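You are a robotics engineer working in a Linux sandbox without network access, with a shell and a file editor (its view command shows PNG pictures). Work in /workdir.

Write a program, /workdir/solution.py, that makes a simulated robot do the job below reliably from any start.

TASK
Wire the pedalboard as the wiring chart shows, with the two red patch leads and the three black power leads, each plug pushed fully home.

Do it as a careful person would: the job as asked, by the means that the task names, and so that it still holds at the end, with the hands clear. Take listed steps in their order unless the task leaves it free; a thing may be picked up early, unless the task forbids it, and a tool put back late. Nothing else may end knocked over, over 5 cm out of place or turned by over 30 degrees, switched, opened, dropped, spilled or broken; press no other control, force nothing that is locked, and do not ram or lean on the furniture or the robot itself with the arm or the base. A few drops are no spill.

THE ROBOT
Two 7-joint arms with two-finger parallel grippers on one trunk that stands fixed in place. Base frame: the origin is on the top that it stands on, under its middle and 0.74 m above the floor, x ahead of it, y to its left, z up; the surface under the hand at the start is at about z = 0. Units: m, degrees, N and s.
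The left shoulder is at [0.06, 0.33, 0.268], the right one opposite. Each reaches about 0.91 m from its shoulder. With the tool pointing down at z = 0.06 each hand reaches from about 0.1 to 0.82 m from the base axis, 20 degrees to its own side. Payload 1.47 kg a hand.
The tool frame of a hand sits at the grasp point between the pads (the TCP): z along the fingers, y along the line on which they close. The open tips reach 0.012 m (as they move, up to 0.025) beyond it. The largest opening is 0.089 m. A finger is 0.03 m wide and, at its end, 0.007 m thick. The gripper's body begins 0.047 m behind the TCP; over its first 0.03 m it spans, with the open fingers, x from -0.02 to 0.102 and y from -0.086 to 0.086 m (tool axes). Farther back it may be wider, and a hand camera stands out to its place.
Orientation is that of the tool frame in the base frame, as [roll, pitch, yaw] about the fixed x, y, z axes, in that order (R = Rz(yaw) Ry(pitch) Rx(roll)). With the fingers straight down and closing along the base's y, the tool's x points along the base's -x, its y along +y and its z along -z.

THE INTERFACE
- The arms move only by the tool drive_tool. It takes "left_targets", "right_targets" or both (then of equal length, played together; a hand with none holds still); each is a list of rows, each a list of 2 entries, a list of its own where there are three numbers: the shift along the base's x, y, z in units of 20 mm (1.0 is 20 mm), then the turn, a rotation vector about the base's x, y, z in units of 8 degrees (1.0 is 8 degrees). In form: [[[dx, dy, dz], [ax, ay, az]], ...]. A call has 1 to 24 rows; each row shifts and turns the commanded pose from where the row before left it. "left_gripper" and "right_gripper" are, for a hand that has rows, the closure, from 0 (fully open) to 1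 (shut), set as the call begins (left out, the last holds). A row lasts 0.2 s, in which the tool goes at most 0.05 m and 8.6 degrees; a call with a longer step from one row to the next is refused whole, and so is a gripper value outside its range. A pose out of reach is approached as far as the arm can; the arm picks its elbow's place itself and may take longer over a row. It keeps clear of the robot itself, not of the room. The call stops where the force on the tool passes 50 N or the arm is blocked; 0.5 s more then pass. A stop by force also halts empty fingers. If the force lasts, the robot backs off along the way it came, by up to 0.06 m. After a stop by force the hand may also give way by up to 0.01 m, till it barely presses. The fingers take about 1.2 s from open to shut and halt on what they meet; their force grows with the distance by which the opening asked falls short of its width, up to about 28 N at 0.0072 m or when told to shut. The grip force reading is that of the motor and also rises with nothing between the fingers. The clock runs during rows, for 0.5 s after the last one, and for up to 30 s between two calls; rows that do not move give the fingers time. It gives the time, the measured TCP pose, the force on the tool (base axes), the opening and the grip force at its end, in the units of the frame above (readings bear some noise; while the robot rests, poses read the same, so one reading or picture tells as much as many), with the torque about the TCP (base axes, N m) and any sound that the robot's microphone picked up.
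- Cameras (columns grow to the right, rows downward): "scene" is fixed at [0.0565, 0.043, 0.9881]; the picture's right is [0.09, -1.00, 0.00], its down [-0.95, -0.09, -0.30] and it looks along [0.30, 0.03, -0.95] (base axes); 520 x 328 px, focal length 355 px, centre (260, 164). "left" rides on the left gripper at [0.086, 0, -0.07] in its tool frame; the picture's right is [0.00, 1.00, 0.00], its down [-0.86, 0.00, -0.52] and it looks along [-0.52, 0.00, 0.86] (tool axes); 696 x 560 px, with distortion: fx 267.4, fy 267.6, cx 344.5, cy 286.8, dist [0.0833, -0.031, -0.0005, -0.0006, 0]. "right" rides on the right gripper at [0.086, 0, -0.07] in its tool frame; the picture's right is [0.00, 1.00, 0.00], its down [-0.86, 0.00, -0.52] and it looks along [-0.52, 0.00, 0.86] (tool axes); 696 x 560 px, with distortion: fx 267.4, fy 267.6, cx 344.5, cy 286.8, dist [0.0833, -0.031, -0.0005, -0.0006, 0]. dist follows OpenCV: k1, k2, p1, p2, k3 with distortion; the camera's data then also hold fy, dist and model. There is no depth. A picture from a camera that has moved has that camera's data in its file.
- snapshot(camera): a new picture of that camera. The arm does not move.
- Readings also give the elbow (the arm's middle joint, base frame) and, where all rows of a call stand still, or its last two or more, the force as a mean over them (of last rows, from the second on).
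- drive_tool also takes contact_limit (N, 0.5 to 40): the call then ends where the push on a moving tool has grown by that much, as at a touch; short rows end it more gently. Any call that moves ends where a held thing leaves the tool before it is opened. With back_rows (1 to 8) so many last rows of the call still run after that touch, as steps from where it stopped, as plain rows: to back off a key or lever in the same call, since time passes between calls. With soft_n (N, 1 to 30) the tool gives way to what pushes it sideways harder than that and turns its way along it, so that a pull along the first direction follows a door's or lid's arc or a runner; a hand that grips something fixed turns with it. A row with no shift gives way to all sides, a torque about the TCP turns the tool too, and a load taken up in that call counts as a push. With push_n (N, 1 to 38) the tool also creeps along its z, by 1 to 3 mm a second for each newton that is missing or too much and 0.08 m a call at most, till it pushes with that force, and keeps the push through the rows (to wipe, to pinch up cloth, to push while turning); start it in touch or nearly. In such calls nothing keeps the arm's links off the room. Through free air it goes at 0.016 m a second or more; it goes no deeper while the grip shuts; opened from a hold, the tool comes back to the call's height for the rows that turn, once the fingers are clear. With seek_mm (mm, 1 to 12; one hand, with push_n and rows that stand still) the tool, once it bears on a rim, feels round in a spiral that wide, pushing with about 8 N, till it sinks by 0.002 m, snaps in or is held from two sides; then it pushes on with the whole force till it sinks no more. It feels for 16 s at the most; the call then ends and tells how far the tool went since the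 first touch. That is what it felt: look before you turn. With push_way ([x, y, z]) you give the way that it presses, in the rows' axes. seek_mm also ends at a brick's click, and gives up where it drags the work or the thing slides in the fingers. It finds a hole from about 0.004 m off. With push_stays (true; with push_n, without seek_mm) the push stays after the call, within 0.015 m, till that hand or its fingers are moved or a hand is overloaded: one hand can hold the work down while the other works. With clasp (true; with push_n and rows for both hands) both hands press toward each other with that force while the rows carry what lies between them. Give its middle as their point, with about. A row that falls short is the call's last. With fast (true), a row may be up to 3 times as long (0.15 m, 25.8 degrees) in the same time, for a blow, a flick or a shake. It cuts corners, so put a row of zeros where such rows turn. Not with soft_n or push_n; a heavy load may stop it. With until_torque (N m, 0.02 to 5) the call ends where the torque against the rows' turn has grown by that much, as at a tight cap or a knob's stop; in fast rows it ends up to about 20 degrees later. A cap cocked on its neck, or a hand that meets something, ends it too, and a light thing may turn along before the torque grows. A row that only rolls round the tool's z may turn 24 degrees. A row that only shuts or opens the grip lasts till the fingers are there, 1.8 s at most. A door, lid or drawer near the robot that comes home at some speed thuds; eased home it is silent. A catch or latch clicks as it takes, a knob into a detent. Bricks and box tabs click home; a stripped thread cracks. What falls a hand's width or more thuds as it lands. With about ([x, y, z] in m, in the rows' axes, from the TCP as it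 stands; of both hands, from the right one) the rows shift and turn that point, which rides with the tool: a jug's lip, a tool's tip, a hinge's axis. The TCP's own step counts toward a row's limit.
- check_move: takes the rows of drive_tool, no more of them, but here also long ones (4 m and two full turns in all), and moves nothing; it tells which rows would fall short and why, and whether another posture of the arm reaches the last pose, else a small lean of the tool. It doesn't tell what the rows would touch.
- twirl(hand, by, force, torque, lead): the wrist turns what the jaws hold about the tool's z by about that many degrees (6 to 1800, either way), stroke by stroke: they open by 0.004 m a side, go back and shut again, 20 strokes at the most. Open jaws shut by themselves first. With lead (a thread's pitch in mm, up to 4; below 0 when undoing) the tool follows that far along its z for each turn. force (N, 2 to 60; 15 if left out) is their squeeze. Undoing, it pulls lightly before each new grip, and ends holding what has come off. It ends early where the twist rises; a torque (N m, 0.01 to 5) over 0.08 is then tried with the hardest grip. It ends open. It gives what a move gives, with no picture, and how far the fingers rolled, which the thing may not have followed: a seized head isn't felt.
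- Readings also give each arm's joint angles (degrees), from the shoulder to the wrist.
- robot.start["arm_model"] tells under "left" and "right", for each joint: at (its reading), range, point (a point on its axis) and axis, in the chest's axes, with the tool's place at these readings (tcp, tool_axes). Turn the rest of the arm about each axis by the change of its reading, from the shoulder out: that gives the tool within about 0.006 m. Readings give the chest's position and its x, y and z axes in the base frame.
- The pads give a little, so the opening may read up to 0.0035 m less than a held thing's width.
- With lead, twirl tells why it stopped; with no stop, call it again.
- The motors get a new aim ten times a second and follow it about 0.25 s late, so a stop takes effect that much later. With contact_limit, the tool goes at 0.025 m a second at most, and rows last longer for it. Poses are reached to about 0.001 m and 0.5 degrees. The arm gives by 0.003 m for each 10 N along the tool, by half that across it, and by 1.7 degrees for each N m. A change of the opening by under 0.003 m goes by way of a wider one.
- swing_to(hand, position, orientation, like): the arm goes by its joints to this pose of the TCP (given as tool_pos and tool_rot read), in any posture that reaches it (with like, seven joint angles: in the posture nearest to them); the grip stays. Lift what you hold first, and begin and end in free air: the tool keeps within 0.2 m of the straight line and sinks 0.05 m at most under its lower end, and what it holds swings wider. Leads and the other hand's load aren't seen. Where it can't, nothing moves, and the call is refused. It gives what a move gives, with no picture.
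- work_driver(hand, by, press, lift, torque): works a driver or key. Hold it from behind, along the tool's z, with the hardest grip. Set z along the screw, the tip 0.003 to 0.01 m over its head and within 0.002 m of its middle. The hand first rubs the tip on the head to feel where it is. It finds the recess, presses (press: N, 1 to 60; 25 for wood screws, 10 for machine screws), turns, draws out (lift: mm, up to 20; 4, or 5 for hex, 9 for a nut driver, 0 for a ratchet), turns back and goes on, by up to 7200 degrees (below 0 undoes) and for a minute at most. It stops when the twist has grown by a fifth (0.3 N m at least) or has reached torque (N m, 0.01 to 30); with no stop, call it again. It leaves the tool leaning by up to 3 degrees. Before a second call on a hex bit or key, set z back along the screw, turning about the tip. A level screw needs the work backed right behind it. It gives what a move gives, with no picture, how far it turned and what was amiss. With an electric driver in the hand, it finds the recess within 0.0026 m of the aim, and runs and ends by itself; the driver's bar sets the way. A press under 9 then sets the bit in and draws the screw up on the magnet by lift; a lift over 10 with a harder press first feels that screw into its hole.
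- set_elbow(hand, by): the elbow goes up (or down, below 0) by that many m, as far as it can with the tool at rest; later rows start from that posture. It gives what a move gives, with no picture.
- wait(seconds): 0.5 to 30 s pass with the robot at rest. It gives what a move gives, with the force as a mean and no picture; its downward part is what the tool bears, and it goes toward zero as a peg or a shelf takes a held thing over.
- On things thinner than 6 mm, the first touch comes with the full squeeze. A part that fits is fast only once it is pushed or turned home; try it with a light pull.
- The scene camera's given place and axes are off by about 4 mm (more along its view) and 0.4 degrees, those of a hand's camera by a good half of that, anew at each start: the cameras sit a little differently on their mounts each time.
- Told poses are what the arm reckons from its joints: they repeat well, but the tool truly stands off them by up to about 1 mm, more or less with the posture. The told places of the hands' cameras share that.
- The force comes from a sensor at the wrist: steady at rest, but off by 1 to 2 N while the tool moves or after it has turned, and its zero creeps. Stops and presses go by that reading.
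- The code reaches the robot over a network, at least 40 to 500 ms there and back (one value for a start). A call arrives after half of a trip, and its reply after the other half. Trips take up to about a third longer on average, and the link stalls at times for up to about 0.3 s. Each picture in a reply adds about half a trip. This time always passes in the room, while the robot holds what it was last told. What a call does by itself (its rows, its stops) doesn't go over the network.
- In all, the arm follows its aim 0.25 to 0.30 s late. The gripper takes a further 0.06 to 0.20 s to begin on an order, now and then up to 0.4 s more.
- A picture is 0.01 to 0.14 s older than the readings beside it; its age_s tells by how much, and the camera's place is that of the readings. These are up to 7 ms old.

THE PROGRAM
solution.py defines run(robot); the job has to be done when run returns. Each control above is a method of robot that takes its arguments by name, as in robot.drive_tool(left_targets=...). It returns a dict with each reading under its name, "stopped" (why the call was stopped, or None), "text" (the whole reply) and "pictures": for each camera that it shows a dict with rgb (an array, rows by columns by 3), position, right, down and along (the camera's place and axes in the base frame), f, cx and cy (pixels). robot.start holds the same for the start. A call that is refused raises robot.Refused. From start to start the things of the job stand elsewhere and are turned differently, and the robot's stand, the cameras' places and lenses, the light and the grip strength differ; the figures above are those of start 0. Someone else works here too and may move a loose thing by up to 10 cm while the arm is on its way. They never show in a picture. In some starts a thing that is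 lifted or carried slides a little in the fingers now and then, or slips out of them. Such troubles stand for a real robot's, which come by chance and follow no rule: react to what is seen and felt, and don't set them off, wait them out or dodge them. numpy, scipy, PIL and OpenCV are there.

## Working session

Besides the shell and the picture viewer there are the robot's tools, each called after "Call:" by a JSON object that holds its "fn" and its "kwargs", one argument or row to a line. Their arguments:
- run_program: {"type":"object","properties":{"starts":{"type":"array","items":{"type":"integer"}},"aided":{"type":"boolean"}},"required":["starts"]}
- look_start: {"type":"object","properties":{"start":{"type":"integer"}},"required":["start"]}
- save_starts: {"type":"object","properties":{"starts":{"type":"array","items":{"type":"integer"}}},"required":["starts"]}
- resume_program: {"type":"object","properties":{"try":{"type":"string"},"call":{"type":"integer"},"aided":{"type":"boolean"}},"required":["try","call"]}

Start 0 reads:
time_s: 0.0
left_tool_pos: [0.3588, 0.1572, 0.3337]
left_tool_rot: [-180.0, 0.0, 180.0]
left_wrist_force: [0.0, 0.0, 0.0]
left_ft_torque: [0.0, 0.0, 0.0]
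left_finger_gap: 0.0888
left_grip_force: 0.1
left_joint angles: [61.6, -29.1, -24.1, 124.1, -11.5, 82.9, -138.3]
left_elbow: [0.0308, 0.4291, 0.547]
right_tool_pos: [0.3547, -0.1657, 0.3681]
right_tool_rot: [179.9, 0.1, -179.7]
right_wrist_force: [0.0, 0.0, 0.0]
right_ft_torque: [0.0, 0.0, 0.0]
right_finger_gap: 0.0888
right_grip_force: 0.1
right_joint angles: [61.4, -29.9, -23.2, 119.1, -11.4, 88.7, -139.0]
right_elbow: [0.0281, -0.4319, 0.5461]
chest position: [-0.0, -0.0, 0.268]
chest axes: [[1.0, 0.0, 0.0], [0.0, 1.0, 0.0], [0.0, 0.0, 1.0]]
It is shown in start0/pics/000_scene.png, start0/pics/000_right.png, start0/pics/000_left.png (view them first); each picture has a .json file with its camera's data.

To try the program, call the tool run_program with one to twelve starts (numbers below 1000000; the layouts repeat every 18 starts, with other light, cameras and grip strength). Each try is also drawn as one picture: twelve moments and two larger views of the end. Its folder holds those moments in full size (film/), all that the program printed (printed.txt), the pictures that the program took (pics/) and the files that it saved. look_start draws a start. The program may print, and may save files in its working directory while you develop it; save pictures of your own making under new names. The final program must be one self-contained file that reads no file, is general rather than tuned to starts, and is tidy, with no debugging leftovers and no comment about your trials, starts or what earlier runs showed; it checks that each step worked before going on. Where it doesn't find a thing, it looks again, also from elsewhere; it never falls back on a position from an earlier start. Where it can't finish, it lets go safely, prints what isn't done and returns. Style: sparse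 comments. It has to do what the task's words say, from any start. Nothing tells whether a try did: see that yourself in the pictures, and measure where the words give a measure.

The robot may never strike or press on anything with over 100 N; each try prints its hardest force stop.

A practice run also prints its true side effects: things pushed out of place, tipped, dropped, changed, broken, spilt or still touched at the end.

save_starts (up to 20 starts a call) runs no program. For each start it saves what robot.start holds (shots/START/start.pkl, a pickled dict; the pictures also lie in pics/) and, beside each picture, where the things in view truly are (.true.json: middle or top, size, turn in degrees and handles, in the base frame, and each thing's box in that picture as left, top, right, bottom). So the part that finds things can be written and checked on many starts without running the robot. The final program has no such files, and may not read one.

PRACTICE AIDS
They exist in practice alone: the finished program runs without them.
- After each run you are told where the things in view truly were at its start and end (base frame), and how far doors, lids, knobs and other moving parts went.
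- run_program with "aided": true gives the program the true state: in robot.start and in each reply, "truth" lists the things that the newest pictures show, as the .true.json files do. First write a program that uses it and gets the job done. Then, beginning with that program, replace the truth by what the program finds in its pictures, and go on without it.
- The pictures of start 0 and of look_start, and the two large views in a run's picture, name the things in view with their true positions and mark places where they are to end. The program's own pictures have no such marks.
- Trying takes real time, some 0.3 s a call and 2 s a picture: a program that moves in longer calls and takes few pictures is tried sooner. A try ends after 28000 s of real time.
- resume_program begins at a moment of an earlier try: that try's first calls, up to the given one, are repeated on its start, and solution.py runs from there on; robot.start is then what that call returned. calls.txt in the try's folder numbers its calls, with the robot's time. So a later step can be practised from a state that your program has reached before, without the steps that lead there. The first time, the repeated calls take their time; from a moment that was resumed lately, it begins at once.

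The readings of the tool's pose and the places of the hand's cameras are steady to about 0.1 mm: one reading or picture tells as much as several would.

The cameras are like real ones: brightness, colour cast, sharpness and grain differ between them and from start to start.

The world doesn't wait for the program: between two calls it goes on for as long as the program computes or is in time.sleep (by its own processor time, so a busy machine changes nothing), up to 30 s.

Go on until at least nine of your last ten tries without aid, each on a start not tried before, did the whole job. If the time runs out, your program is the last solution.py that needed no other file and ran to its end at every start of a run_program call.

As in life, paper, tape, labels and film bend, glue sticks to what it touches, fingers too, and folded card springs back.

```bash
cd /workdir; ls -laR . | head -50; cat start0/pics/*.json; nproc; free -g; python3 -c "import cv2, scipy, numpy; print(cv2.__version__, scipy.__version__, numpy.__version__)"
```

```text
.:
total 16
drwxr-xr-x  4 agent agent 4096 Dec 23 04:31 .
drwxr-xr-x 22 root  root  4096 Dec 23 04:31 ..
drwxr-xr-x  2 agent agent 4096 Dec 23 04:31 pics
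drwxr-xr-x  3 agent agent 4096 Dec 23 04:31 start0

./pics:
total 8
drwxr-xr-x 2 agent agent 4096 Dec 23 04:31 .
drwxr-xr-x 4 agent agent 4096 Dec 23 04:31 ..

./start0:
total 12
drwxr-xr-x 3 agent agent 4096 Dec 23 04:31 .
drwxr-xr-x 4 agent agent 4096 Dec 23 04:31 ..
drwxr-xr-x 2 agent agent 4096 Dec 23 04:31 pics

./start0/pics:
total 1292
drwxr-xr-x 2 agent agent   4096 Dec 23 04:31 .
drwxr-xr-x 3 agent agent   4096 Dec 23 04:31 ..
-rw-r--r-- 1 agent agent    275 Jan  1  1970 000_left.json
-rw-r--r-- 1 agent agent 561490 Jan  1  1970 000_left.png
-rw-r--r-- 1 agent agent    275 Jan  1  1970 000_right.json
-rw-r--r-- 1 agent agent 438025 Jan  1  1970 000_right.png
-rw-r--r-- 1 agent agent    196 Jan  1  1970 000_scene.json
-rw-r--r-- 1 agent agent 297546 Jan  1  1970 000_scene.png
{"position": [0.2736, 0.1564, 0.4049], "right": [-0.0002, 1.0, -0.0006], "down": [0.8561, 0.0006, 0.5169], "along": [0.5169, -0.0004, -0.8561], "f": 267.4, "cx": 344.5, "cy": 286.8, "fy": 267.6, "dist": [0.0833, -0.031, -0.0005, -0.0006, 0], "model": "radial", "age_s": 0.07}{"position": [0.2691, -0.1678, 0.4399], "right": [-0.0047, 1.0, 0.0006], "down": [0.8552, 0.0037, 0.5183], "along": [0.5183, 0.0029, -0.8552], "f": 267.4, "cx": 344.5, "cy": 286.8, "fy": 267.6, "dist": [0.0833, -0.031, -0.0005, -0.0006, 0], "model": "radial", "age_s": 0.087}{"position": [0.0565, 0.043, 0.9881], "right": [0.0891, -0.996, 0.0], "down": [-0.9509, -0.0851, -0.2974], "along": [0.2962, 0.0265, -0.9547], "f": 354.8, "cx": 260.0, "cy": 164.0, "age_s": 0.082}2
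               total        used        free      shared  buff/cache   available
Mem:               3           0           3           0           0           3
Swap:              0           0           0
4.12.0 1.16.1 2.3.5
```

View /workdir/start0/pics/000_scene.png

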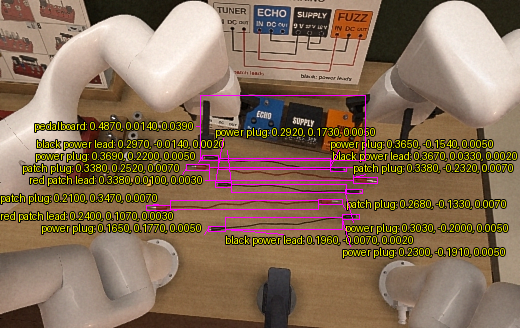

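View /workdir/start0/pics/000_left.png

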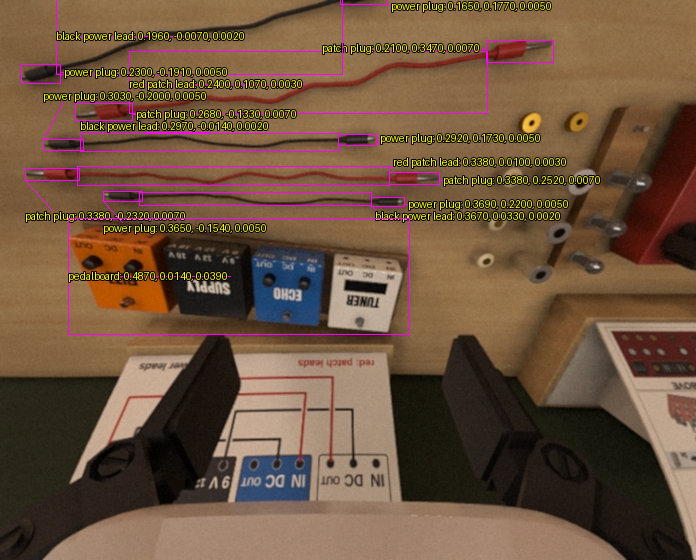

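View /workdir/start0/pics/000_right.png

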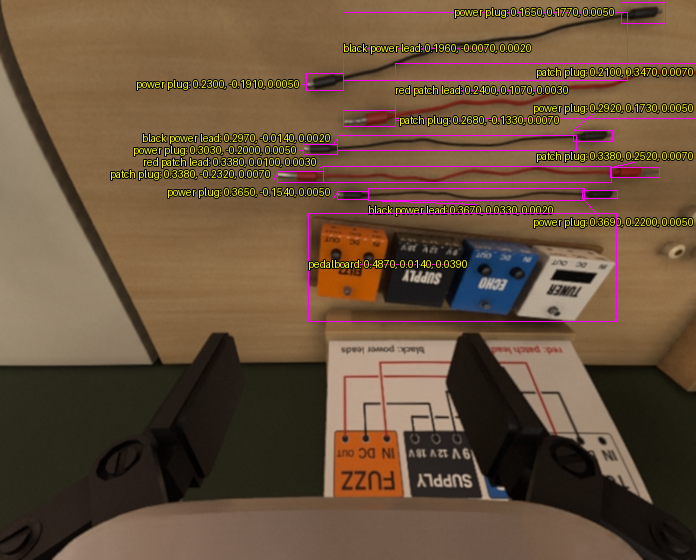

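Call:
{"fn": "save_starts", "kwargs": {
  "starts": [0,1,2,3,4,5,6,7,8,9,10,11,12,13,14,15,16,17]
}}

```text
shots/0: start.pkl, pics/000_scene.true.json, pics/000_right.true.json, pics/000_left.true.json
shots/1: start.pkl, pics/000_scene.true.json, pics/000_right.true.json, pics/000_left.true.json
shots/2: start.pkl, pics/000_scene.true.json, pics/000_right.true.json, pics/000_left.true.json
shots/3: start.pkl, pics/000_scene.true.json, pics/000_right.true.json, pics/000_left.true.json
shots/4: start.pkl, pics/000_scene.true.json, pics/000_right.true.json, pics/000_left.true.json
shots/5: start.pkl, pics/000_scene.true.json, pics/000_right.true.json, pics/000_left.true.json
shots/6: start.pkl, pics/000_scene.true.json, pics/000_right.true.json, pics/000_left.true.json
shots/7: start.pkl, pics/000_scene.true.json, pics/000_right.true.json, pics/000_left.true.json
shots/8: start.pkl, pics/000_scene.true.json, pics/000_right.true.json, pics/000_left.true.json
shots/9: start.pkl, pics/000_scene.true.json, pics/000_right.true.json, pics/000_left.true.json
shots/10: start.pkl, pics/000_scene.true.json, pics/000_right.true.json, pics/000_left.true.json
shots/11: start.pkl, pics/000_scene.true.json, pics/000_right.true.json, pics/000_left.true.json
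shots/12: start.pkl, pics/000_scene.true.json, pics/000_right.true.json, pics/000_left.true.json
shots/13: start.pkl, pics/000_scene.true.json, pics/000_right.true.json, pics/000_left.true.json
shots/14: start.pkl, pics/000_scene.true.json, pics/000_right.true.json, pics/000_left.true.json
shots/15: start.pkl, pics/000_scene.true.json, pics/000_right.true.json, pics/000_left.true.json
shots/16: start.pkl, pics/000_scene.true.json, pics/000_right.true.json, pics/000_left.true.json
shots/17: start.pkl, pics/000_scene.true.json, pics/000_right.true.json, pics/000_left.true.json
```

```bash
cd /workdir; ls -la shots/0 shots/0/pics; cat shots/0/pics/000_scene.true.json; echo; python3 -c "
import pickle
d=pickle.load(open('shots/0/start.pkl','rb'))
for k,v in d.items():
    if k=='pictures':
        for c,p in v.items(): print(c,{a:(b.shape if hasattr(b,'shape') and a=='rgb' else b) for a,b in p.items()})
    else: print(k,repr(v))
"
```

```text
shots/0:
total 2804
drwxr-xr-x  3 agent agent    4096 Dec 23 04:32 .
drwxr-xr-x 20 agent agent    4096 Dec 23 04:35 ..
drwxr-xr-x  2 agent agent    4096 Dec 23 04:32 pics
-rw-r--r--  1 agent agent 2855113 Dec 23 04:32 start.pkl

shots/0/pics:
total 1292
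drwxr-xr-x 2 agent agent   4096 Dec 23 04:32 .
drwxr-xr-x 3 agent agent   4096 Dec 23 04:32 ..
-rw-r--r-- 1 agent agent    275 Jan  1  1970 000_left.json
-rw-r--r-- 1 agent agent 564838 Jan  1  1970 000_left.png
-rw-r--r-- 1 agent agent   2963 Jan  1  1970 000_left.true.json
-rw-r--r-- 1 agent agent    275 Jan  1  1970 000_right.json
-rw-r--r-- 1 agent agent 428769 Jan  1  1970 000_right.png
-rw-r--r-- 1 agent agent   2973 Jan  1  1970 000_right.true.json
-rw-r--r-- 1 agent agent    196 Jan  1  1970 000_scene.json
-rw-r--r-- 1 agent agent 292981 Jan  1  1970 000_scene.png
-rw-r--r-- 1 agent agent   2982 Jan  1  1970 000_scene.true.json
{"time_s": 0.0, "things": [{"name": "red patch lead", "centre": [0.338, 0.01, 0.003], "corners": [[0.338, -0.2, 0.007], [0.338, 0.22, 0.007], [0.338, 0.22, 0.007], [0.338, -0.2, 0.007]], "top_z": 0.007, "box": [209, 167, 353, 180]}, {"name": "patch plug", "centre": [0.338, 0.252, 0.007], "size": [0.014, 0.014, 0.068], "yaw": 7.0, "tilt": 90, "foot_top_z": [0.0, 0.014], "box": [186, 164, 209, 170]}, {"name": "patch plug", "centre": [0.338, -0.232, 0.007], "size": [0.014, 0.014, 0.068], "yaw": 174.0, "tilt": 90, "foot_top_z": [0.0, 0.014], "box": [353, 177, 377, 183]}, {"name": "red patch lead", "centre": [0.24, 0.107, 0.003], "corners": [[0.265, -0.101, 0.007], [0.213, 0.316, 0.007], [0.213, 0.316, 0.007], [0.265, -0.101, 0.007]], "top_z": 0.007, "box": [170, 200, 318, 209]}, {"name": "patch plug", "centre": [0.21, 0.347, 0.007], "size": [0.014, 0.014, 0.068], "yaw": 17.0, "tilt": 90, "foot_top_z": [0.0, 0.014], "box": [146, 205, 170, 210]}, {"name": "patch plug", "centre": [0.268, -0.133, 0.007], "size": [0.014, 0.014, 0.068], "yaw": 172.0, "tilt": 90, "foot_top_z": [0.0, 0.014], "box": [318, 199, 342, 204]}, {"name": "black power lead", "centre":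 [0.367, 0.033, 0.002], "corners": [[0.365, -0.132, 0.005], [0.369, 0.198, 0.005], [0.369, 0.198, 0.005], [0.365, -0.132, 0.005]], "top_z": 0.005, "box": [218, 158, 330, 169]}, {"name": "power plug", "centre": [0.369, 0.22, 0.005], "size": [0.011, 0.011, 0.048], "yaw": 179.0, "tilt": 90, "foot_top_z": [-0.001, 0.012], "box": [202, 155, 218, 160]}, {"name": "power plug", "centre": [0.365, -0.154, 0.005], "size": [0.011, 0.011, 0.048], "yaw": 0.0, "tilt": 90, "foot_top_z": [-0.001, 0.012], "box": [330, 167, 346, 171]}, {"name": "black power lead", "centre": [0.297, -0.014, 0.002], "corners": [[0.302, -0.179, 0.005], [0.292, 0.151, 0.005], [0.292, 0.151, 0.005], [0.302, -0.179, 0.005]], "top_z": 0.005, "box": [231, 184, 346, 192]}, {"name": "power plug", "centre": [0.292, 0.173, 0.005], "size": [0.011, 0.011, 0.048], "yaw": -179.0, "tilt": 90, "foot_top_z": [-0.001, 0.012], "box": [215, 182, 231, 187]}, {"name": "power plug", "centre": [0.303, -0.2, 0.005], "size": [0.011, 0.011, 0.048], "yaw": 2.0, "tilt": 90, "foot_top_z": [-0.001, 0.012], "box": [345, 189, 362, 193]}, {"name": "black power lead", "centre": [0.196, -0.007, 0.002], "corners": [[0.226, -0.169, 0.005], [0.169, 0.155, 0.005], [0.169, 0.155, 0.005], [0.226, -0.169, 0.005]], "top_z": 0.005, "box": [225, 217, 342, 229]}, {"name": "power plug", "centre": [0.165, 0.177, 0.005], "size": [0.011, 0.011, 0.048], "yaw": -171.0, "tilt": 90, "foot_top_z": [-0.001, 0.012], "box": [208, 226, 225, 231]}, {"name": "power plug", "centre": [0.23, -0.191, 0.005], "size": [0.011, 0.011, 0.048], "yaw": 11.0, "tilt": 90, "foot_top_z": [-0.001, 0.012], "box": [342, 214, 359, 219]}, {"name": "pedalboard", "centre": [0.487, 0.014, 0.039], "size": [0.48, 0.128, 0.078], "yaw": -96.0, "tilt": 0, "foot_top_z": [0.0, 0.078], "box": [200,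 95, 365, 160]}]}
stopped None
text 'time_s: 0.0\nleft_tool_pos: [0.3588, 0.1572, 0.3337]\nleft_tool_rot: [-180.0, 0.0, 180.0]\nleft_wrist_force: [0.0, 0.0, 0.0]\nleft_ft_torque: [0.0, 0.0, 0.0]\nleft_finger_gap: 0.0888\nleft_grip_force: 0.1\nleft_joint angles: [61.6, -29.1, -24.1, 124.1, -11.5, 82.9, -138.3]\nleft_elbow: [0.0308, 0.4291, 0.547]\nright_tool_pos: [0.3547, -0.1657, 0.3681]\nright_tool_rot: [179.9, 0.1, -179.7]\nright_wrist_force: [0.0, 0.0, 0.0]\nright_ft_torque: [0.0, 0.0, 0.0]\nright_finger_gap: 0.0888\nright_grip_force: 0.1\nright_joint angles: [61.4, -29.9, -23.2, 119.1, -11.4, 88.7, -139.0]\nright_elbow: [0.0281, -0.4319, 0.5461]\nchest position: [-0.0, -0.0, 0.268]\nchest axes: [[1.0, 0.0, 0.0], [0.0, 1.0, 0.0], [0.0, 0.0, 1.0]]'
time_s 0.0
left_tool_pos [0.3588, 0.1572, 0.3337]
left_tool_rot [-180.0, 0.0, 180.0]
left_wrist_force [0.0, 0.0, 0.0]
left_ft_torque [0.0, 0.0, 0.0]
left_finger_gap 0.0888
left_grip_force 0.1
left_joint angles [61.6, -29.1, -24.1, 124.1, -11.5, 82.9, -138.3]
left_elbow [0.0308, 0.4291, 0.547]
right_tool_pos [0.3547, -0.1657, 0.3681]
right_tool_rot [179.9, 0.1, -179.7]
right_wrist_force [0.0, 0.0, 0.0]
right_ft_torque [0.0, 0.0, 0.0]
right_finger_gap 0.0888
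right_grip_force 0.1
right_joint angles [61.4, -29.9, -23.2, 119.1, -11.4, 88.7, -139.0]
right_elbow [0.0281, -0.4319, 0.5461]
chest position [-0.0, -0.0, 0.268]
chest axes [[1.0, 0.0, 0.0], [0.0, 1.0, 0.0], [0.0, 0.0, 1.0]]
scene {'position': array([0.0565, 0.043 , 0.9881]), 'right': array([ 0.0891, -0.996 ,  0.    ]), 'down': array([-0.9509, -0.0851, -0.2974]), 'along': array([ 0.2962,  0.0265, -0.9547]), 'f': 354.8, 'cx': 260.0, 'cy': 164.0, 'age_s': 0.082, 'rgb': (328, 520, 3)}
right {'position': array([ 0.2691, -0.1678,  0.4399]), 'right': array([-4.7e-03,  1.0e+00,  6.0e-04]), 'down': array([0.8552, 0.0037, 0.5183]), 'along': array([ 0.5183,  0.0029, -0.8552]), 'f': 267.4, 'cx': 344.5, 'cy': 286.8, 'fy': 267.6, 'dist': array([ 0.0833, -0.031 , -0.0005, -0.0006,  0.    ]), 'model': 'radial', 'age_s': 0.087, 'rgb': (560, 696, 3)}
left {'position': array([0.2736, 0.1564, 0.4049]), 'right': array([-2.e-04,  1.e+00, -6.e-04]), 'down': array([8.561e-01, 6.000e-04, 5.169e-01]), 'along': array([ 5.169e-01, -4.000e-04, -8.561e-01]), 'f': 267.4, 'cx': 344.5, 'cy': 286.8, 'fy': 267.6, 'dist': array([ 0.0833, -0.031 , -0.0005, -0.0006,  0.    ]), 'model': 'radial', 'age_s': 0.07, 'rgb': (560, 696, 3)}
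arm_model {'left': {'at': [61.64, -29.08, -24.09, 124.12, -11.53, 82.93, -138.25], 'range': [[-175.0, 175.0], [-116.0, 118.0], [-175.0, 175.0], [-3.0, 181.0], [-175.0, 175.0], [-95.0, 178.0], [-175.0, 175.0]], 'point': [[0.06, 0.33, 0.0], [0.06, 0.33, 0.0], [-0.0076, 0.4553, 0.2561], [0.0311, 0.4286, 0.2794], [0.302, 0.2077, 0.3126], [0.302, 0.2077, 0.3126], [0.3588, 0.1571, 0.2156]], 'axis': [[0.0, 0.0, -1.0], [0.88, 0.475, 0.0], [0.2309, -0.4277, -0.874], [0.6339, 0.7475, -0.1984], [-0.7406, 0.6606, 0.123], [0.6657, 0.7462, 0.0001], [-0.0001, 0.0, 1.0]], 'slides': [False, False, False, False, False, False, False], 'tcp': [0.3588, 0.1571, 0.0658], 'tool_axes': [[-1.0, -0.0002, -0.0001], [-0.0002, 1.0, 0.0], [0.0001, 0.0, -1.0]]}, 'right': {'at': [61.37, -29.93, -23.21, 119.1, -11.36, 88.67, -139.04], 'range': [[-175.0, 175.0], [-116.0, 118.0], [-175.0, 175.0], [-3.0, 181.0], [-175.0, 175.0], [-95.0, 178.0], [-175.0, 175.0]], 'point': [[0.06, -0.33, 0.0], [0.06, -0.33, 0.0], [-0.01, -0.4583, 0.254], [0.0282, -0.4315, 0.278], [0.2969, -0.2163, 0.3469], [0.2969, -0.2163, 0.3469], [0.3543, -0.166, 0.2501]], 'axis': [[0.0, 0.0, 1.0], [-0.8777, 0.4791, 0.0], [-0.239, -0.4379, 0.8667], [-0.6431, 0.7401, 0.1966], [0.7519, 0.6589, -0.0208], [-0.6591, 0.7521, -0.0003], [0.0019, 0.0013, -1.0]], 'slides': [False, False, False, False, False, False, False], 'tcp': [0.3546, -0.1658, 0.1003], 'tool_axes': [[-1.0, -0.0047, -0.002], [-0.0047, 1.0, 0.0013], [0.0019, 0.0013, -1.0]]}}
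```

```bash
cd /workdir; mkdir -p v; python3 -c "
import cv2, numpy as np
for g in range(2):
    ims=[cv2.imread(f'shots/{i}/pics/000_scene.png') for i in range(g*9,g*9+9)]
    rows=[np.hstack(ims[r*3:r*3+3]) for r in range(3)]
    cv2.imwrite(f'v/scene{g}.png',np.vstack(rows))
"
python3 - <<'E'
import json,pickle
for i in range(18):
    t=json.load(open(f'/workdir/shots/{i}/pics/000_scene.true.json'))['things']
    d=pickle.load(open(f'/workdir/shots/{i}/start.pkl','rb'))
    print(i,d['left_tool_pos'],d['right_tool_pos'],d['chest position'],d['pictures']['scene']['position'],d['pictures']['scene']['f'],d['pictures']['left']['f'])
    for x in t:
        if x['name']=='pedalboard': print('   ',x)
    print('   ',[(x['name'][:3],x['corners'][0][:2],x['corners'][1][:2]) for x in t if 'corners' in x])
    print('   ',set(x['name'] for x in t))
E
```

```text
0 [0.3588, 0.1572, 0.3337] [0.3547, -0.1657, 0.3681] [-0.0, -0.0, 0.268] [0.0565 0.043  0.9881] 354.8 267.4
    {'name': 'pedalboard', 'centre': [0.487, 0.014, 0.039], 'size': [0.48, 0.128, 0.078], 'yaw': -96.0, 'tilt': 0, 'foot_top_z': [0.0, 0.078], 'box': [200, 95, 365, 160]}
    [('red', [0.338, -0.2], [0.338, 0.22]), ('red', [0.265, -0.101], [0.213, 0.316]), ('bla', [0.365, -0.132], [0.369, 0.198]), ('bla', [0.302, -0.179], [0.292, 0.151]), ('bla', [0.226, -0.169], [0.169, 0.155])]
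    {'patch plug', 'power plug', 'red patch lead', 'pedalboard', 'black power lead'}
1 [0.4141, 0.2073, 0.3145] [0.3744, -0.1138, 0.348] [-0.0, 0.0, 0.2679] [-0.0107  0.0908  1.3613] 450.6 267.4
    {'name': 'pedalboard', 'centre': [0.488, 0.039, 0.04], 'size': [0.48, 0.128, 0.078], 'yaw': -85.0, 'tilt': 0, 'foot_top_z': [0.0, 0.081], 'box': [175, 92, 329, 163]}
    [('red', [0.347, 0.205], [0.347, 0.205]), ('red', [0.269, -0.129], [0.28, 0.291]), ('bla', [0.475, -0.234], [0.376, 0.08]), ('bla', [0.372, -0.195], [0.301, 0.122]), ('bla', [0.203, -0.091], [0.173, 0.238])]
    {'patch plug', 'power plug', 'red patch lead', 'pedalboard', 'black power lead'}
2 [0.4204, 0.1936, 0.263] [0.3579, -0.1594, 0.3179] [0.0003, 0.0001, 0.2681] [ 0.0278 -0.0708  0.9371] 346.3 267.4
    {'name': 'pedalboard', 'centre': [0.504, -0.003, 0.039], 'size': [0.48, 0.128, 0.078], 'yaw': -89.0, 'tilt': 0, 'foot_top_z': [0.0, 0.078], 'box': [192, 97, 356, 165]}
    [('red', [0.341, 0.211], [0.341, 0.211]), ('red', [0.263, 0.197], [0.263, 0.197]), ('bla', [0.4, 0.104], [0.4, 0.104]), ('bla', [0.373, 0.222], [0.373, 0.222]), ('bla', [0.239, 0.125], [0.239, 0.125])]
    {'patch plug', 'power plug', 'red patch lead', 'pedalboard', 'black power lead'}
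3 [0.3565, 0.1621, 0.3453] [0.4377, -0.1491, 0.2843] [-0.0001, -0.0, 0.2681] [ 0.0512 -0.0098  0.9815] 355.7 267.4
    [('red', [0.35, -0.221], [0.341, 0.199]), ('red', [0.294, -0.292], [0.181, 0.098]), ('bla', [0.404, -0.253], [0.367, 0.074]), ('bla', [0.306, -0.076], [0.244, 0.248]), ('bla', [0.222, -0.181], [0.218, 0.149])]
    {'patch plug', 'power plug', 'red patch lead', 'wiring chart', 'black power lead'}
4 [0.4154, 0.2036, 0.2722] [0.4251, -0.1833, 0.2863] [-0.0, 0.0, 0.2681] [0.1331 0.7465 0.4883] 411.9 267.4
    {'name': 'pedalboard', 'centre': [0.482, -0.016, 0.039], 'size': [0.48, 0.128, 0.078], 'yaw': -85.0, 'tilt': 0, 'foot_top_z': [0.0, 0.078], 'box': [141, 108, 261, 238]}
    [('red', [0.344, -0.205], [0.34, 0.215]), ('red', [0.263, -0.289], [0.267, 0.131]), ('bla', [0.374, -0.155], [0.374, 0.175]), ('bla', [0.319, -0.05], [0.284, 0.278]), ('bla', [0.229, -0.226], [0.207, 0.104])]
    {'patch plug', 'power plug', 'red patch lead', 'pedalboard', 'black power lead'}
5 [0.4097, 0.2156, 0.293] [0.3676, -0.1349, 0.3053] [-0.0001, -0.0, 0.2683] [0.1405 0.0028 1.0136] 353.9 267.4
    [('red', [0.364, 0.265], [0.364, 0.265]), ('red', [0.339, -0.279], [0.273, 0.135]), ('bla', [0.371, -0.104], [0.194, 0.03]), ('bla', [0.328, 0.291], [0.328, 0.291]), ('bla', [0.221, 0.206], [0.221, 0.206])]
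    {'patch plug', 'power plug', 'red patch lead', 'black power lead', 'cream control knob'}
6 [0.3977, 0.2369, 0.2988] [0.3631, -0.1468, 0.3566] [0.0001, -0.0001, 0.2679] [ 0.0783 -0.014   1.033 ] 373.4 267.4
    [('red', [0.425, -0.314], [0.335, 0.096]), ('red', [0.293, 0.267], [0.293, 0.267]), ('bla', [0.387, -0.144], [0.395, 0.184]), ('bla', [0.416, -0.062], [0.34, 0.259]), ('bla', [0.235, -0.207], [0.209, 0.122])]
    {'patch plug', 'power plug', 'red patch lead', 'black power lead', 'cream control knob'}
7 [0.3608, 0.1518, 0.3496] [0.4409, -0.1409, 0.2958] [0.0001, -0.0001, 0.2681] [ 0.2183 -0.0635  0.9948] 334.2 267.4
    [('red', [0.339, -0.2], [0.339, 0.22]), ('red', [0.282, -0.27], [0.2, 0.142]), ('bla', [0.369, 0.195], [0.369, 0.195]), ('bla', [0.381, -0.207], [0.29, 0.11]), ('bla', [0.28, 0.216], [0.28, 0.216])]
    {'patch plug', 'power plug', 'red patch lead', 'wiring chart', 'black power lead'}
8 [0.4009, 0.2297, 0.303] [0.426, -0.1807, 0.2878] [0.0001, 0.0002, 0.268] [0.0336 0.1223 0.9949] 372.8 267.4
    [('red', [0.372, -0.318], [0.34, 0.101]), ('red', [0.271, -0.148], [0.247, 0.271]), ('bla', [0.373, -0.162], [0.372, 0.168]), ('bla', [0.311, -0.188], [0.288, 0.141]), ('bla', [0.225, 0.154], [0.225, 0.154])]
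    {'patch plug', 'power plug', 'red patch lead', 'black power lead', 'cream control knob'}
9 [0.3896, 0.2491, 0.3274] [0.3726, -0.1207, 0.3609] [0.0002, -0.0001, 0.2678] [ 0.1614 -0.0189  0.9967] 343.9 267.4
    [('red', [0.382, -0.257], [0.339, 0.161]), ('red', [0.292, -0.228], [0.274, 0.192]), ('bla', [0.387, -0.113], [0.391, 0.216]), ('bla', [0.357, 0.249], [0.357, 0.249]), ('bla', [0.243, -0.245], [0.221, 0.085])]
    {'patch plug', 'power plug', 'red patch lead', 'black power lead', 'cream control knob'}
10 [0.4076, 0.2205, 0.2658] [0.3575, -0.1593, 0.3261] [0.0001, 0.0001, 0.2682] [0.1813 0.1281 1.0404] 346.4 267.4
    [('red', [0.399, -0.336], [0.348, 0.08]), ('red', [0.308, -0.223], [0.268, 0.192]), ('bla', [0.38, 0.151], [0.38, 0.151]), ('bla', [0.284, -0.037], [0.276, 0.292]), ('bla', [0.244, -0.16], [0.197, 0.167])]
    {'patch plug', 'power plug', 'red patch lead', 'black power lead', 'cream control knob'}
11 [0.4314, 0.168, 0.2789] [0.3612, -0.1515, 0.3239] [0.0, 0.0001, 0.2681] [-5.000e-04 -5.840e-02  9.749e-01] 375.5 267.4
    {'name': 'pedalboard', 'centre': [0.5, 0.053, 0.039], 'size': [0.48, 0.128, 0.078], 'yaw': -88.0, 'tilt': 0, 'foot_top_z': [0.0, 0.078], 'box': [189, 88, 358, 168]}
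    [('red', [0.335, 0.192], [0.335, 0.192]), ('red', [0.264, -0.122], [0.201, 0.294]), ('bla', [0.402, 0.25], [0.402, 0.25]), ('bla', [0.42, -0.252], [0.391, 0.076]), ('bla', [0.271, -0.21], [0.212, 0.114])]
    {'patch plug', 'power plug', 'red patch lead', 'pedalboard', 'black power lead'}
12 [0.4017, 0.352, 0.2898] [0.5194, -0.0396, 0.3449] [0.0001, -0.0001, 0.2679] [0.3556 0.923  0.3956] 450.3 267.4
    [('red', [0.11, -0.064], [0.415, 0.225]), ('red', [0.14, 0.044], [0.438, 0.34]), ('bla', [0.213, -0.041], [0.441, 0.197]), ('bla', [0.211, 0.054], [0.441, 0.291]), ('bla', [0.139, 0.117], [0.34, 0.378])]
    {'patch plug', 'power plug', 'red patch lead', 'wiring chart', 'black power lead'}
13 [0.4034, 0.2269, 0.3325] [0.3757, -0.1106, 0.3716] [-0.0001, 0.0001, 0.2681] [ 0.035  -0.731   0.3421] 394.2 267.4
    [('red', [0.342, -0.183], [0.336, 0.237]), ('red', [0.268, -0.158], [0.279, 0.262]), ('bla', [0.375, -0.174], [0.376, 0.156]), ('bla', [0.303, -0.145], [0.29, 0.184]), ('bla', [0.244, 0.087], [0.244, 0.087])]
    {'patch plug', 'power plug', 'red patch lead', 'black power lead', 'cream control knob'}
14 [0.3464, 0.1832, 0.3557] [0.4359, -0.1562, 0.2697] [-0.0001, 0.0001, 0.268] [0.0823 0.1394 1.3279] 450.6 267.4
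    {'name': 'pedalboard', 'centre': [0.498, -0.014, 0.039], 'size': [0.48, 0.128, 0.078], 'yaw': -89.0, 'tilt': 0, 'foot_top_z': [0.0, 0.078], 'box': [189, 82, 323, 161]}
    [('red', [0.318, -0.223], [0.307, 0.195]), ('red', [0.272, -0.15], [0.261, 0.27]), ('bla', [0.38, -0.198], [0.383, 0.132]), ('bla', [0.387, -0.045], [0.337, 0.281]), ('bla', [0.213, -0.158], [0.199, 0.172])]
    {'patch plug', 'power plug', 'red patch lead', 'pedalboard', 'black power lead'}
15 [0.4161, 0.2038, 0.2944] [0.4302, -0.1697, 0.2678] [-0.0, 0.0002, 0.268] [ 0.0189 -0.0626  0.9569] 359.6 267.4
    {'name': 'pedalboard', 'centre': [0.485, 0.013, 0.039], 'size': [0.48, 0.128, 0.078], 'yaw': -91.0, 'tilt': 0, 'foot_top_z': [0.0, 0.078], 'box': [183, 93, 352, 167]}
    [('red', [0.384, 0.26], [0.384, 0.26]), ('red', [0.264, 0.181], [0.264, 0.181]), ('bla', [0.458, 0.119], [0.427, 0.105]), ('bla', [0.308, 0.232], [0.308, 0.232]), ('bla', [0.206, 0.189], [0.206, 0.189])]
    {'patch plug', 'power plug', 'red patch lead', 'pedalboard', 'black power lead'}
16 [0.4189, 0.1976, 0.289] [0.3708, -0.126, 0.3395] [0.0001, 0.0, 0.268] [ 0.0083 -0.6835  0.4455] 450.6 267.4
    [('red', [0.334, -0.214], [0.335, 0.206]), ('red', [0.267, -0.154], [0.244, 0.264]), ('bla', [0.372, -0.164], [0.377, 0.165]), ('bla', [0.353, 0.182], [0.353, 0.182]), ('bla', [0.29, 0.284], [0.29, 0.284])]
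    {'patch plug', 'power plug', 'red patch lead', 'wiring chart', 'black power lead'}
17 [0.4223, 0.189, 0.2972] [0.3777, -0.1035, 0.2919] [0.0001, 0.0001, 0.2679] [0.0566 0.1098 0.957 ] 345.7 267.4
    {'name': 'pedalboard', 'centre': [0.488, -0.014, 0.039], 'size': [0.48, 0.128, 0.078], 'yaw': -89.0, 'tilt': 0, 'foot_top_z': [0.0, 0.078], 'box': [176, 102, 339, 172]}
    [('red', [0.337, -0.208], [0.339, 0.212]), ('red', [0.245, 0.268], [0.245, 0.268]), ('bla', [0.37, -0.078], [0.371, 0.252]), ('bla', [0.298, -0.199], [0.3, 0.131]), ('bla', [0.227, -0.076], [0.193, 0.252])]
    {'patch plug', 'power plug', 'red patch lead', 'pedalboard', 'black power lead'}
```

View /workdir/v/scene0.png

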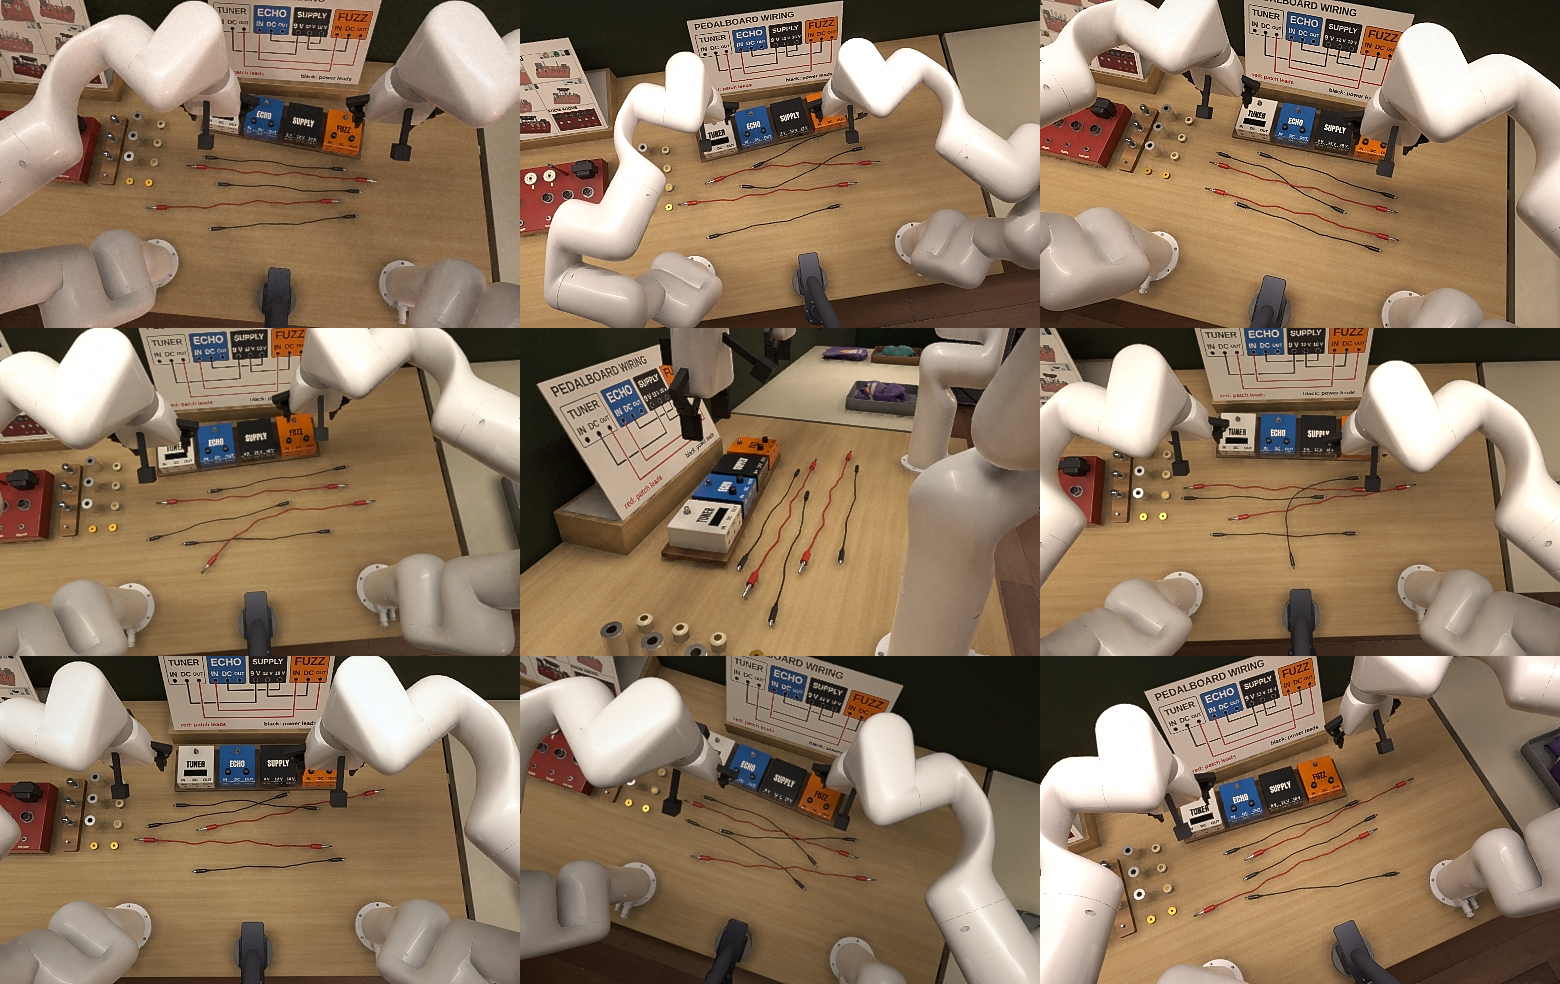

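View /workdir/v/scene1.png

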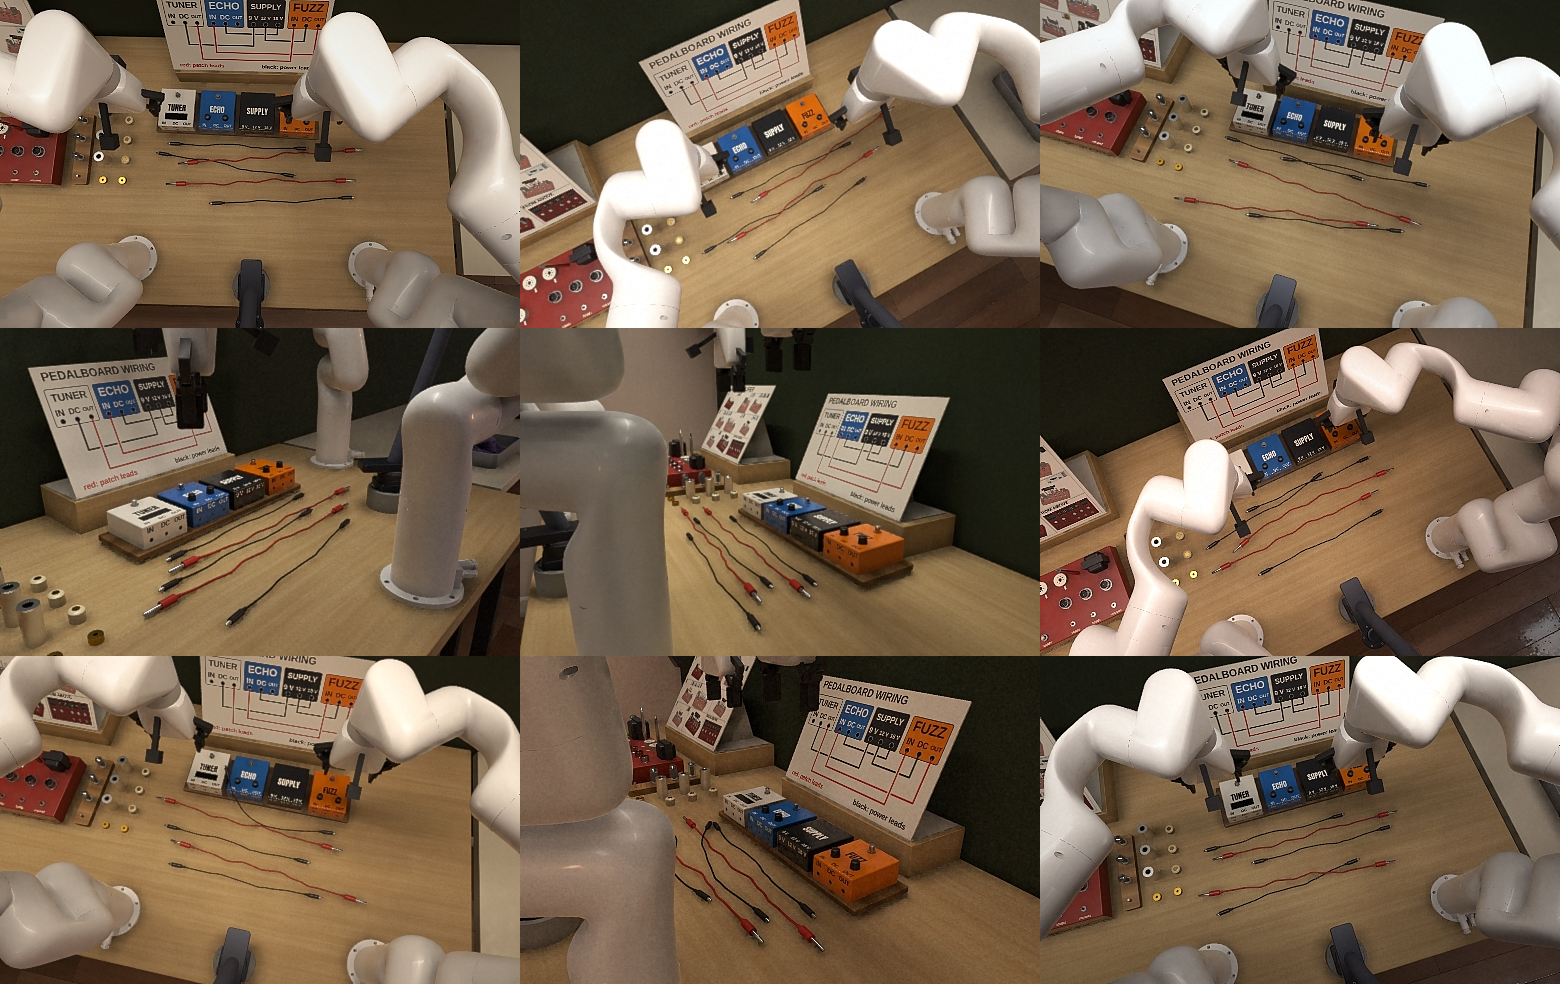

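```bash
cd /workdir; python3 - <<'E'
import json,pickle
for i in range(18):
    al={}
    for c in ['scene','left','right']:
        t=json.load(open(f'/workdir/shots/{i}/pics/000_{c}.true.json'))['things']
        for x in t:
            al[(x['name'],tuple(x['centre']))]=x
    print(i)
    for k,x in al.items():
        if 'lead' in k[0]: continue
        if 'plug' in k[0]:
            if x['tilt']!=90 or x['centre'][2]>0.008: print('   ',x)
        else: print('   ',{a:b for a,b in x.items() if a!='box'})
    P=[x['centre'] for k,x in al.items() if 'plug' in k[0]]
    import numpy as np
    P=np.array(P);print('    n',len(P),P.min(0),P.max(0))
E
python3 -c "
import cv2, numpy as np
ims=[cv2.imread(f'shots/{i}/pics/000_{c}.png') for i,c in [(12,'left'),(12,'right'),(15,'left'),(15,'right')]]
rows=[np.hstack(ims[r*2:r*2+2]) for r in range(2)]
cv2.imwrite(f'v/a.png',np.vstack(rows))
"
```

```text
0
    {'name': 'pedalboard', 'centre': [0.487, 0.014, 0.039], 'size': [0.48, 0.128, 0.078], 'yaw': -96.0, 'tilt': 0, 'foot_top_z': [0.0, 0.078]}
    n 10 [ 0.165 -0.232  0.005] [0.369 0.347 0.007]
1
    {'name': 'pedalboard', 'centre': [0.488, 0.039, 0.04], 'size': [0.48, 0.128, 0.078], 'yaw': -85.0, 'tilt': 0, 'foot_top_z': [0.0, 0.081]}
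    n 10 [ 0.171 -0.255  0.005] [0.482 0.323 0.007]
2
    {'name': 'pedalboard', 'centre': [0.504, -0.003, 0.039], 'size': [0.48, 0.128, 0.078], 'yaw': -89.0, 'tilt': 0, 'foot_top_z': [0.0, 0.078]}
    n 10 [ 0.206 -0.254  0.005] [0.402 0.244 0.007]
3
    {'name': 'patch plug', 'centre': [0.158, 0.12, 0.007], 'size': [0.014, 0.014, 0.068], 'yaw': 37.0, 'tilt': 88, 'foot_top_z': [-0.002, 0.016]}
    {'name': 'wiring chart', 'centre': [0.661, 0.02, 0.191], 'size': [0.42, 0.133, 0.243], 'yaw': -90.0, 'tilt': 0, 'foot_top_z': [0.07, 0.313]}
    n 10 [ 0.158 -0.324  0.005] [0.407 0.269 0.007]
4
    {'name': 'pedalboard', 'centre': [0.482, -0.016, 0.039], 'size': [0.48, 0.128, 0.078], 'yaw': -85.0, 'tilt': 0, 'foot_top_z': [0.0, 0.078]}
    n 10 [ 0.205 -0.321  0.005] [0.374 0.3   0.007]
5
    {'name': 'power plug', 'centre': [0.143, 0.02, 0.006], 'size': [0.011, 0.011, 0.048], 'yaw': 94.0, 'tilt': 89, 'foot_top_z': [-0.001, 0.012], 'box': [512, -53, 527, -24]}
    {'name': 'cream control knob', 'centre': [0.398, 0.378, 0.01], 'size': [0.024, 0.024, 0.02], 'yaw': -90.0, 'tilt': 0, 'foot_top_z': [0.0, 0.02]}
    n 10 [ 0.143 -0.311  0.005] [0.375 0.313 0.007]
6
    {'name': 'power plug', 'centre': [0.386, -0.165, 0.006], 'size': [0.011, 0.011, 0.048], 'yaw': -168.0, 'tilt': 88, 'foot_top_z': [-0.001, 0.013], 'box': [318, 200, 348, 210]}
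    {'name': 'power plug', 'centre': [0.423, -0.083, 0.006], 'size': [0.011, 0.011, 0.048], 'yaw': 9.0, 'tilt': 89, 'foot_top_z': [-0.001, 0.013], 'box': [369, 223, 398, 234]}
    {'name': 'cream control knob', 'centre': [0.398, 0.378, 0.01], 'size': [0.024, 0.024, 0.02], 'yaw': -90.0, 'tilt': 0, 'foot_top_z': [0.0, 0.02]}
    n 10 [ 0.208 -0.345  0.005] [0.432 0.299 0.007]
7
    {'name': 'power plug', 'centre': [0.212, -0.126, 0.006], 'size': [0.011, 0.011, 0.048], 'yaw': 158.0, 'tilt': 88, 'foot_top_z': [-0.002, 0.014]}
    {'name': 'wiring chart', 'centre': [0.661, 0.02, 0.191], 'size': [0.42, 0.133, 0.243], 'yaw': -90.0, 'tilt': 0, 'foot_top_z': [0.07, 0.313]}
    n 10 [ 0.194 -0.301  0.005] [0.386 0.252 0.007]
8
    {'name': 'cream control knob', 'centre': [0.398, 0.378, 0.01], 'size': [0.024, 0.024, 0.02], 'yaw': -90.0, 'tilt': 0, 'foot_top_z': [0.0, 0.02]}
    n 10 [ 0.145 -0.35   0.005] [0.375 0.303 0.007]
9
    {'name': 'patch plug', 'centre': [0.336, 0.193, 0.007], 'size': [0.014, 0.014, 0.068], 'yaw': -7.0, 'tilt': 88, 'foot_top_z': [-0.002, 0.016], 'box': [546, 153, 598, 168]}
    {'name': 'cream control knob', 'centre': [0.398, 0.378, 0.01], 'size': [0.024, 0.024, 0.02], 'yaw': -90.0, 'tilt': 0, 'foot_top_z': [0.0, 0.02]}
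    n 10 [ 0.219 -0.288  0.005] [0.391 0.27  0.007]
10
    {'name': 'cream control knob', 'centre': [0.398, 0.378, 0.01], 'size': [0.024, 0.024, 0.02], 'yaw': -90.0, 'tilt': 0, 'foot_top_z': [0.0, 0.02]}
    n 10 [ 0.194 -0.368  0.005] [0.403 0.313 0.007]
11
    {'name': 'power plug', 'centre': [0.388, 0.098, 0.006], 'size': [0.011, 0.011, 0.048], 'yaw': -160.0, 'tilt': 88, 'foot_top_z': [-0.001, 0.013], 'box': [500, 209, 537, 221]}
    {'name': 'pedalboard', 'centre': [0.5, 0.053, 0.039], 'size': [0.48, 0.128, 0.078], 'yaw': -88.0, 'tilt': 0, 'foot_top_z': [0.0, 0.078]}
    n 10 [ 0.196 -0.274  0.005] [0.422 0.325 0.007]
12
    {'name': 'wiring chart', 'centre': [0.558, -0.097, 0.191], 'size': [0.42, 0.133, 0.243], 'yaw': -133.0, 'tilt': 0, 'foot_top_z': [0.07, 0.313]}
    n 10 [ 0.087 -0.086  0.005] [0.461 0.395 0.007]
13
    {'name': 'cream control knob', 'centre': [0.398, 0.378, 0.01], 'size': [0.024, 0.024, 0.02], 'yaw': -90.0, 'tilt': 0, 'foot_top_z': [0.0, 0.02]}
    n 10 [ 0.236 -0.265  0.005] [0.376 0.294 0.007]
14
    {'name': 'power plug', 'centre': [0.392, -0.066, 0.006], 'size': [0.011, 0.011, 0.048], 'yaw': 8.0, 'tilt': 89, 'foot_top_z': [-0.001, 0.013], 'box': [405, 153, 450, 171]}
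    {'name': 'pedalboard', 'centre': [0.498, -0.014, 0.039], 'size': [0.48, 0.128, 0.078], 'yaw': -89.0, 'tilt': 0, 'foot_top_z': [0.0, 0.078]}
    n 10 [ 0.198 -0.255  0.005] [0.392 0.303 0.007]
15
    {'name': 'power plug', 'centre': [0.477, 0.13, 0.069], 'size': [0.011, 0.011, 0.048], 'yaw': 119.0, 'tilt': 93, 'foot_top_z': [0.06, 0.078], 'box': [617, 240, 635, 279]}
    {'name': 'pedalboard', 'centre': [0.485, 0.013, 0.039], 'size': [0.48, 0.128, 0.078], 'yaw': -91.0, 'tilt': 0, 'foot_top_z': [0.0, 0.078]}
    n 10 [ 0.199 -0.268  0.005] [0.477 0.292 0.069]
16
    {'name': 'power plug', 'centre': [0.366, 0.199, 0.006], 'size': [0.011, 0.011, 0.048], 'yaw': 161.0, 'tilt': 87, 'foot_top_z': [-0.001, 0.014], 'box': [572, 170, 595, 194]}
    {'name': 'wiring chart', 'centre': [0.661, 0.02, 0.191], 'size': [0.42, 0.133, 0.243], 'yaw': -90.0, 'tilt': 0, 'foot_top_z': [0.07, 0.313]}
    n 10 [ 0.243 -0.246  0.005] [0.38  0.306 0.007]
17
    {'name': 'pedalboard', 'centre': [0.488, -0.014, 0.039], 'size': [0.48, 0.128, 0.078], 'yaw': -89.0, 'tilt': 0, 'foot_top_z': [0.0, 0.078]}
    n 10 [ 0.191 -0.24   0.005] [0.371 0.3   0.007]
```

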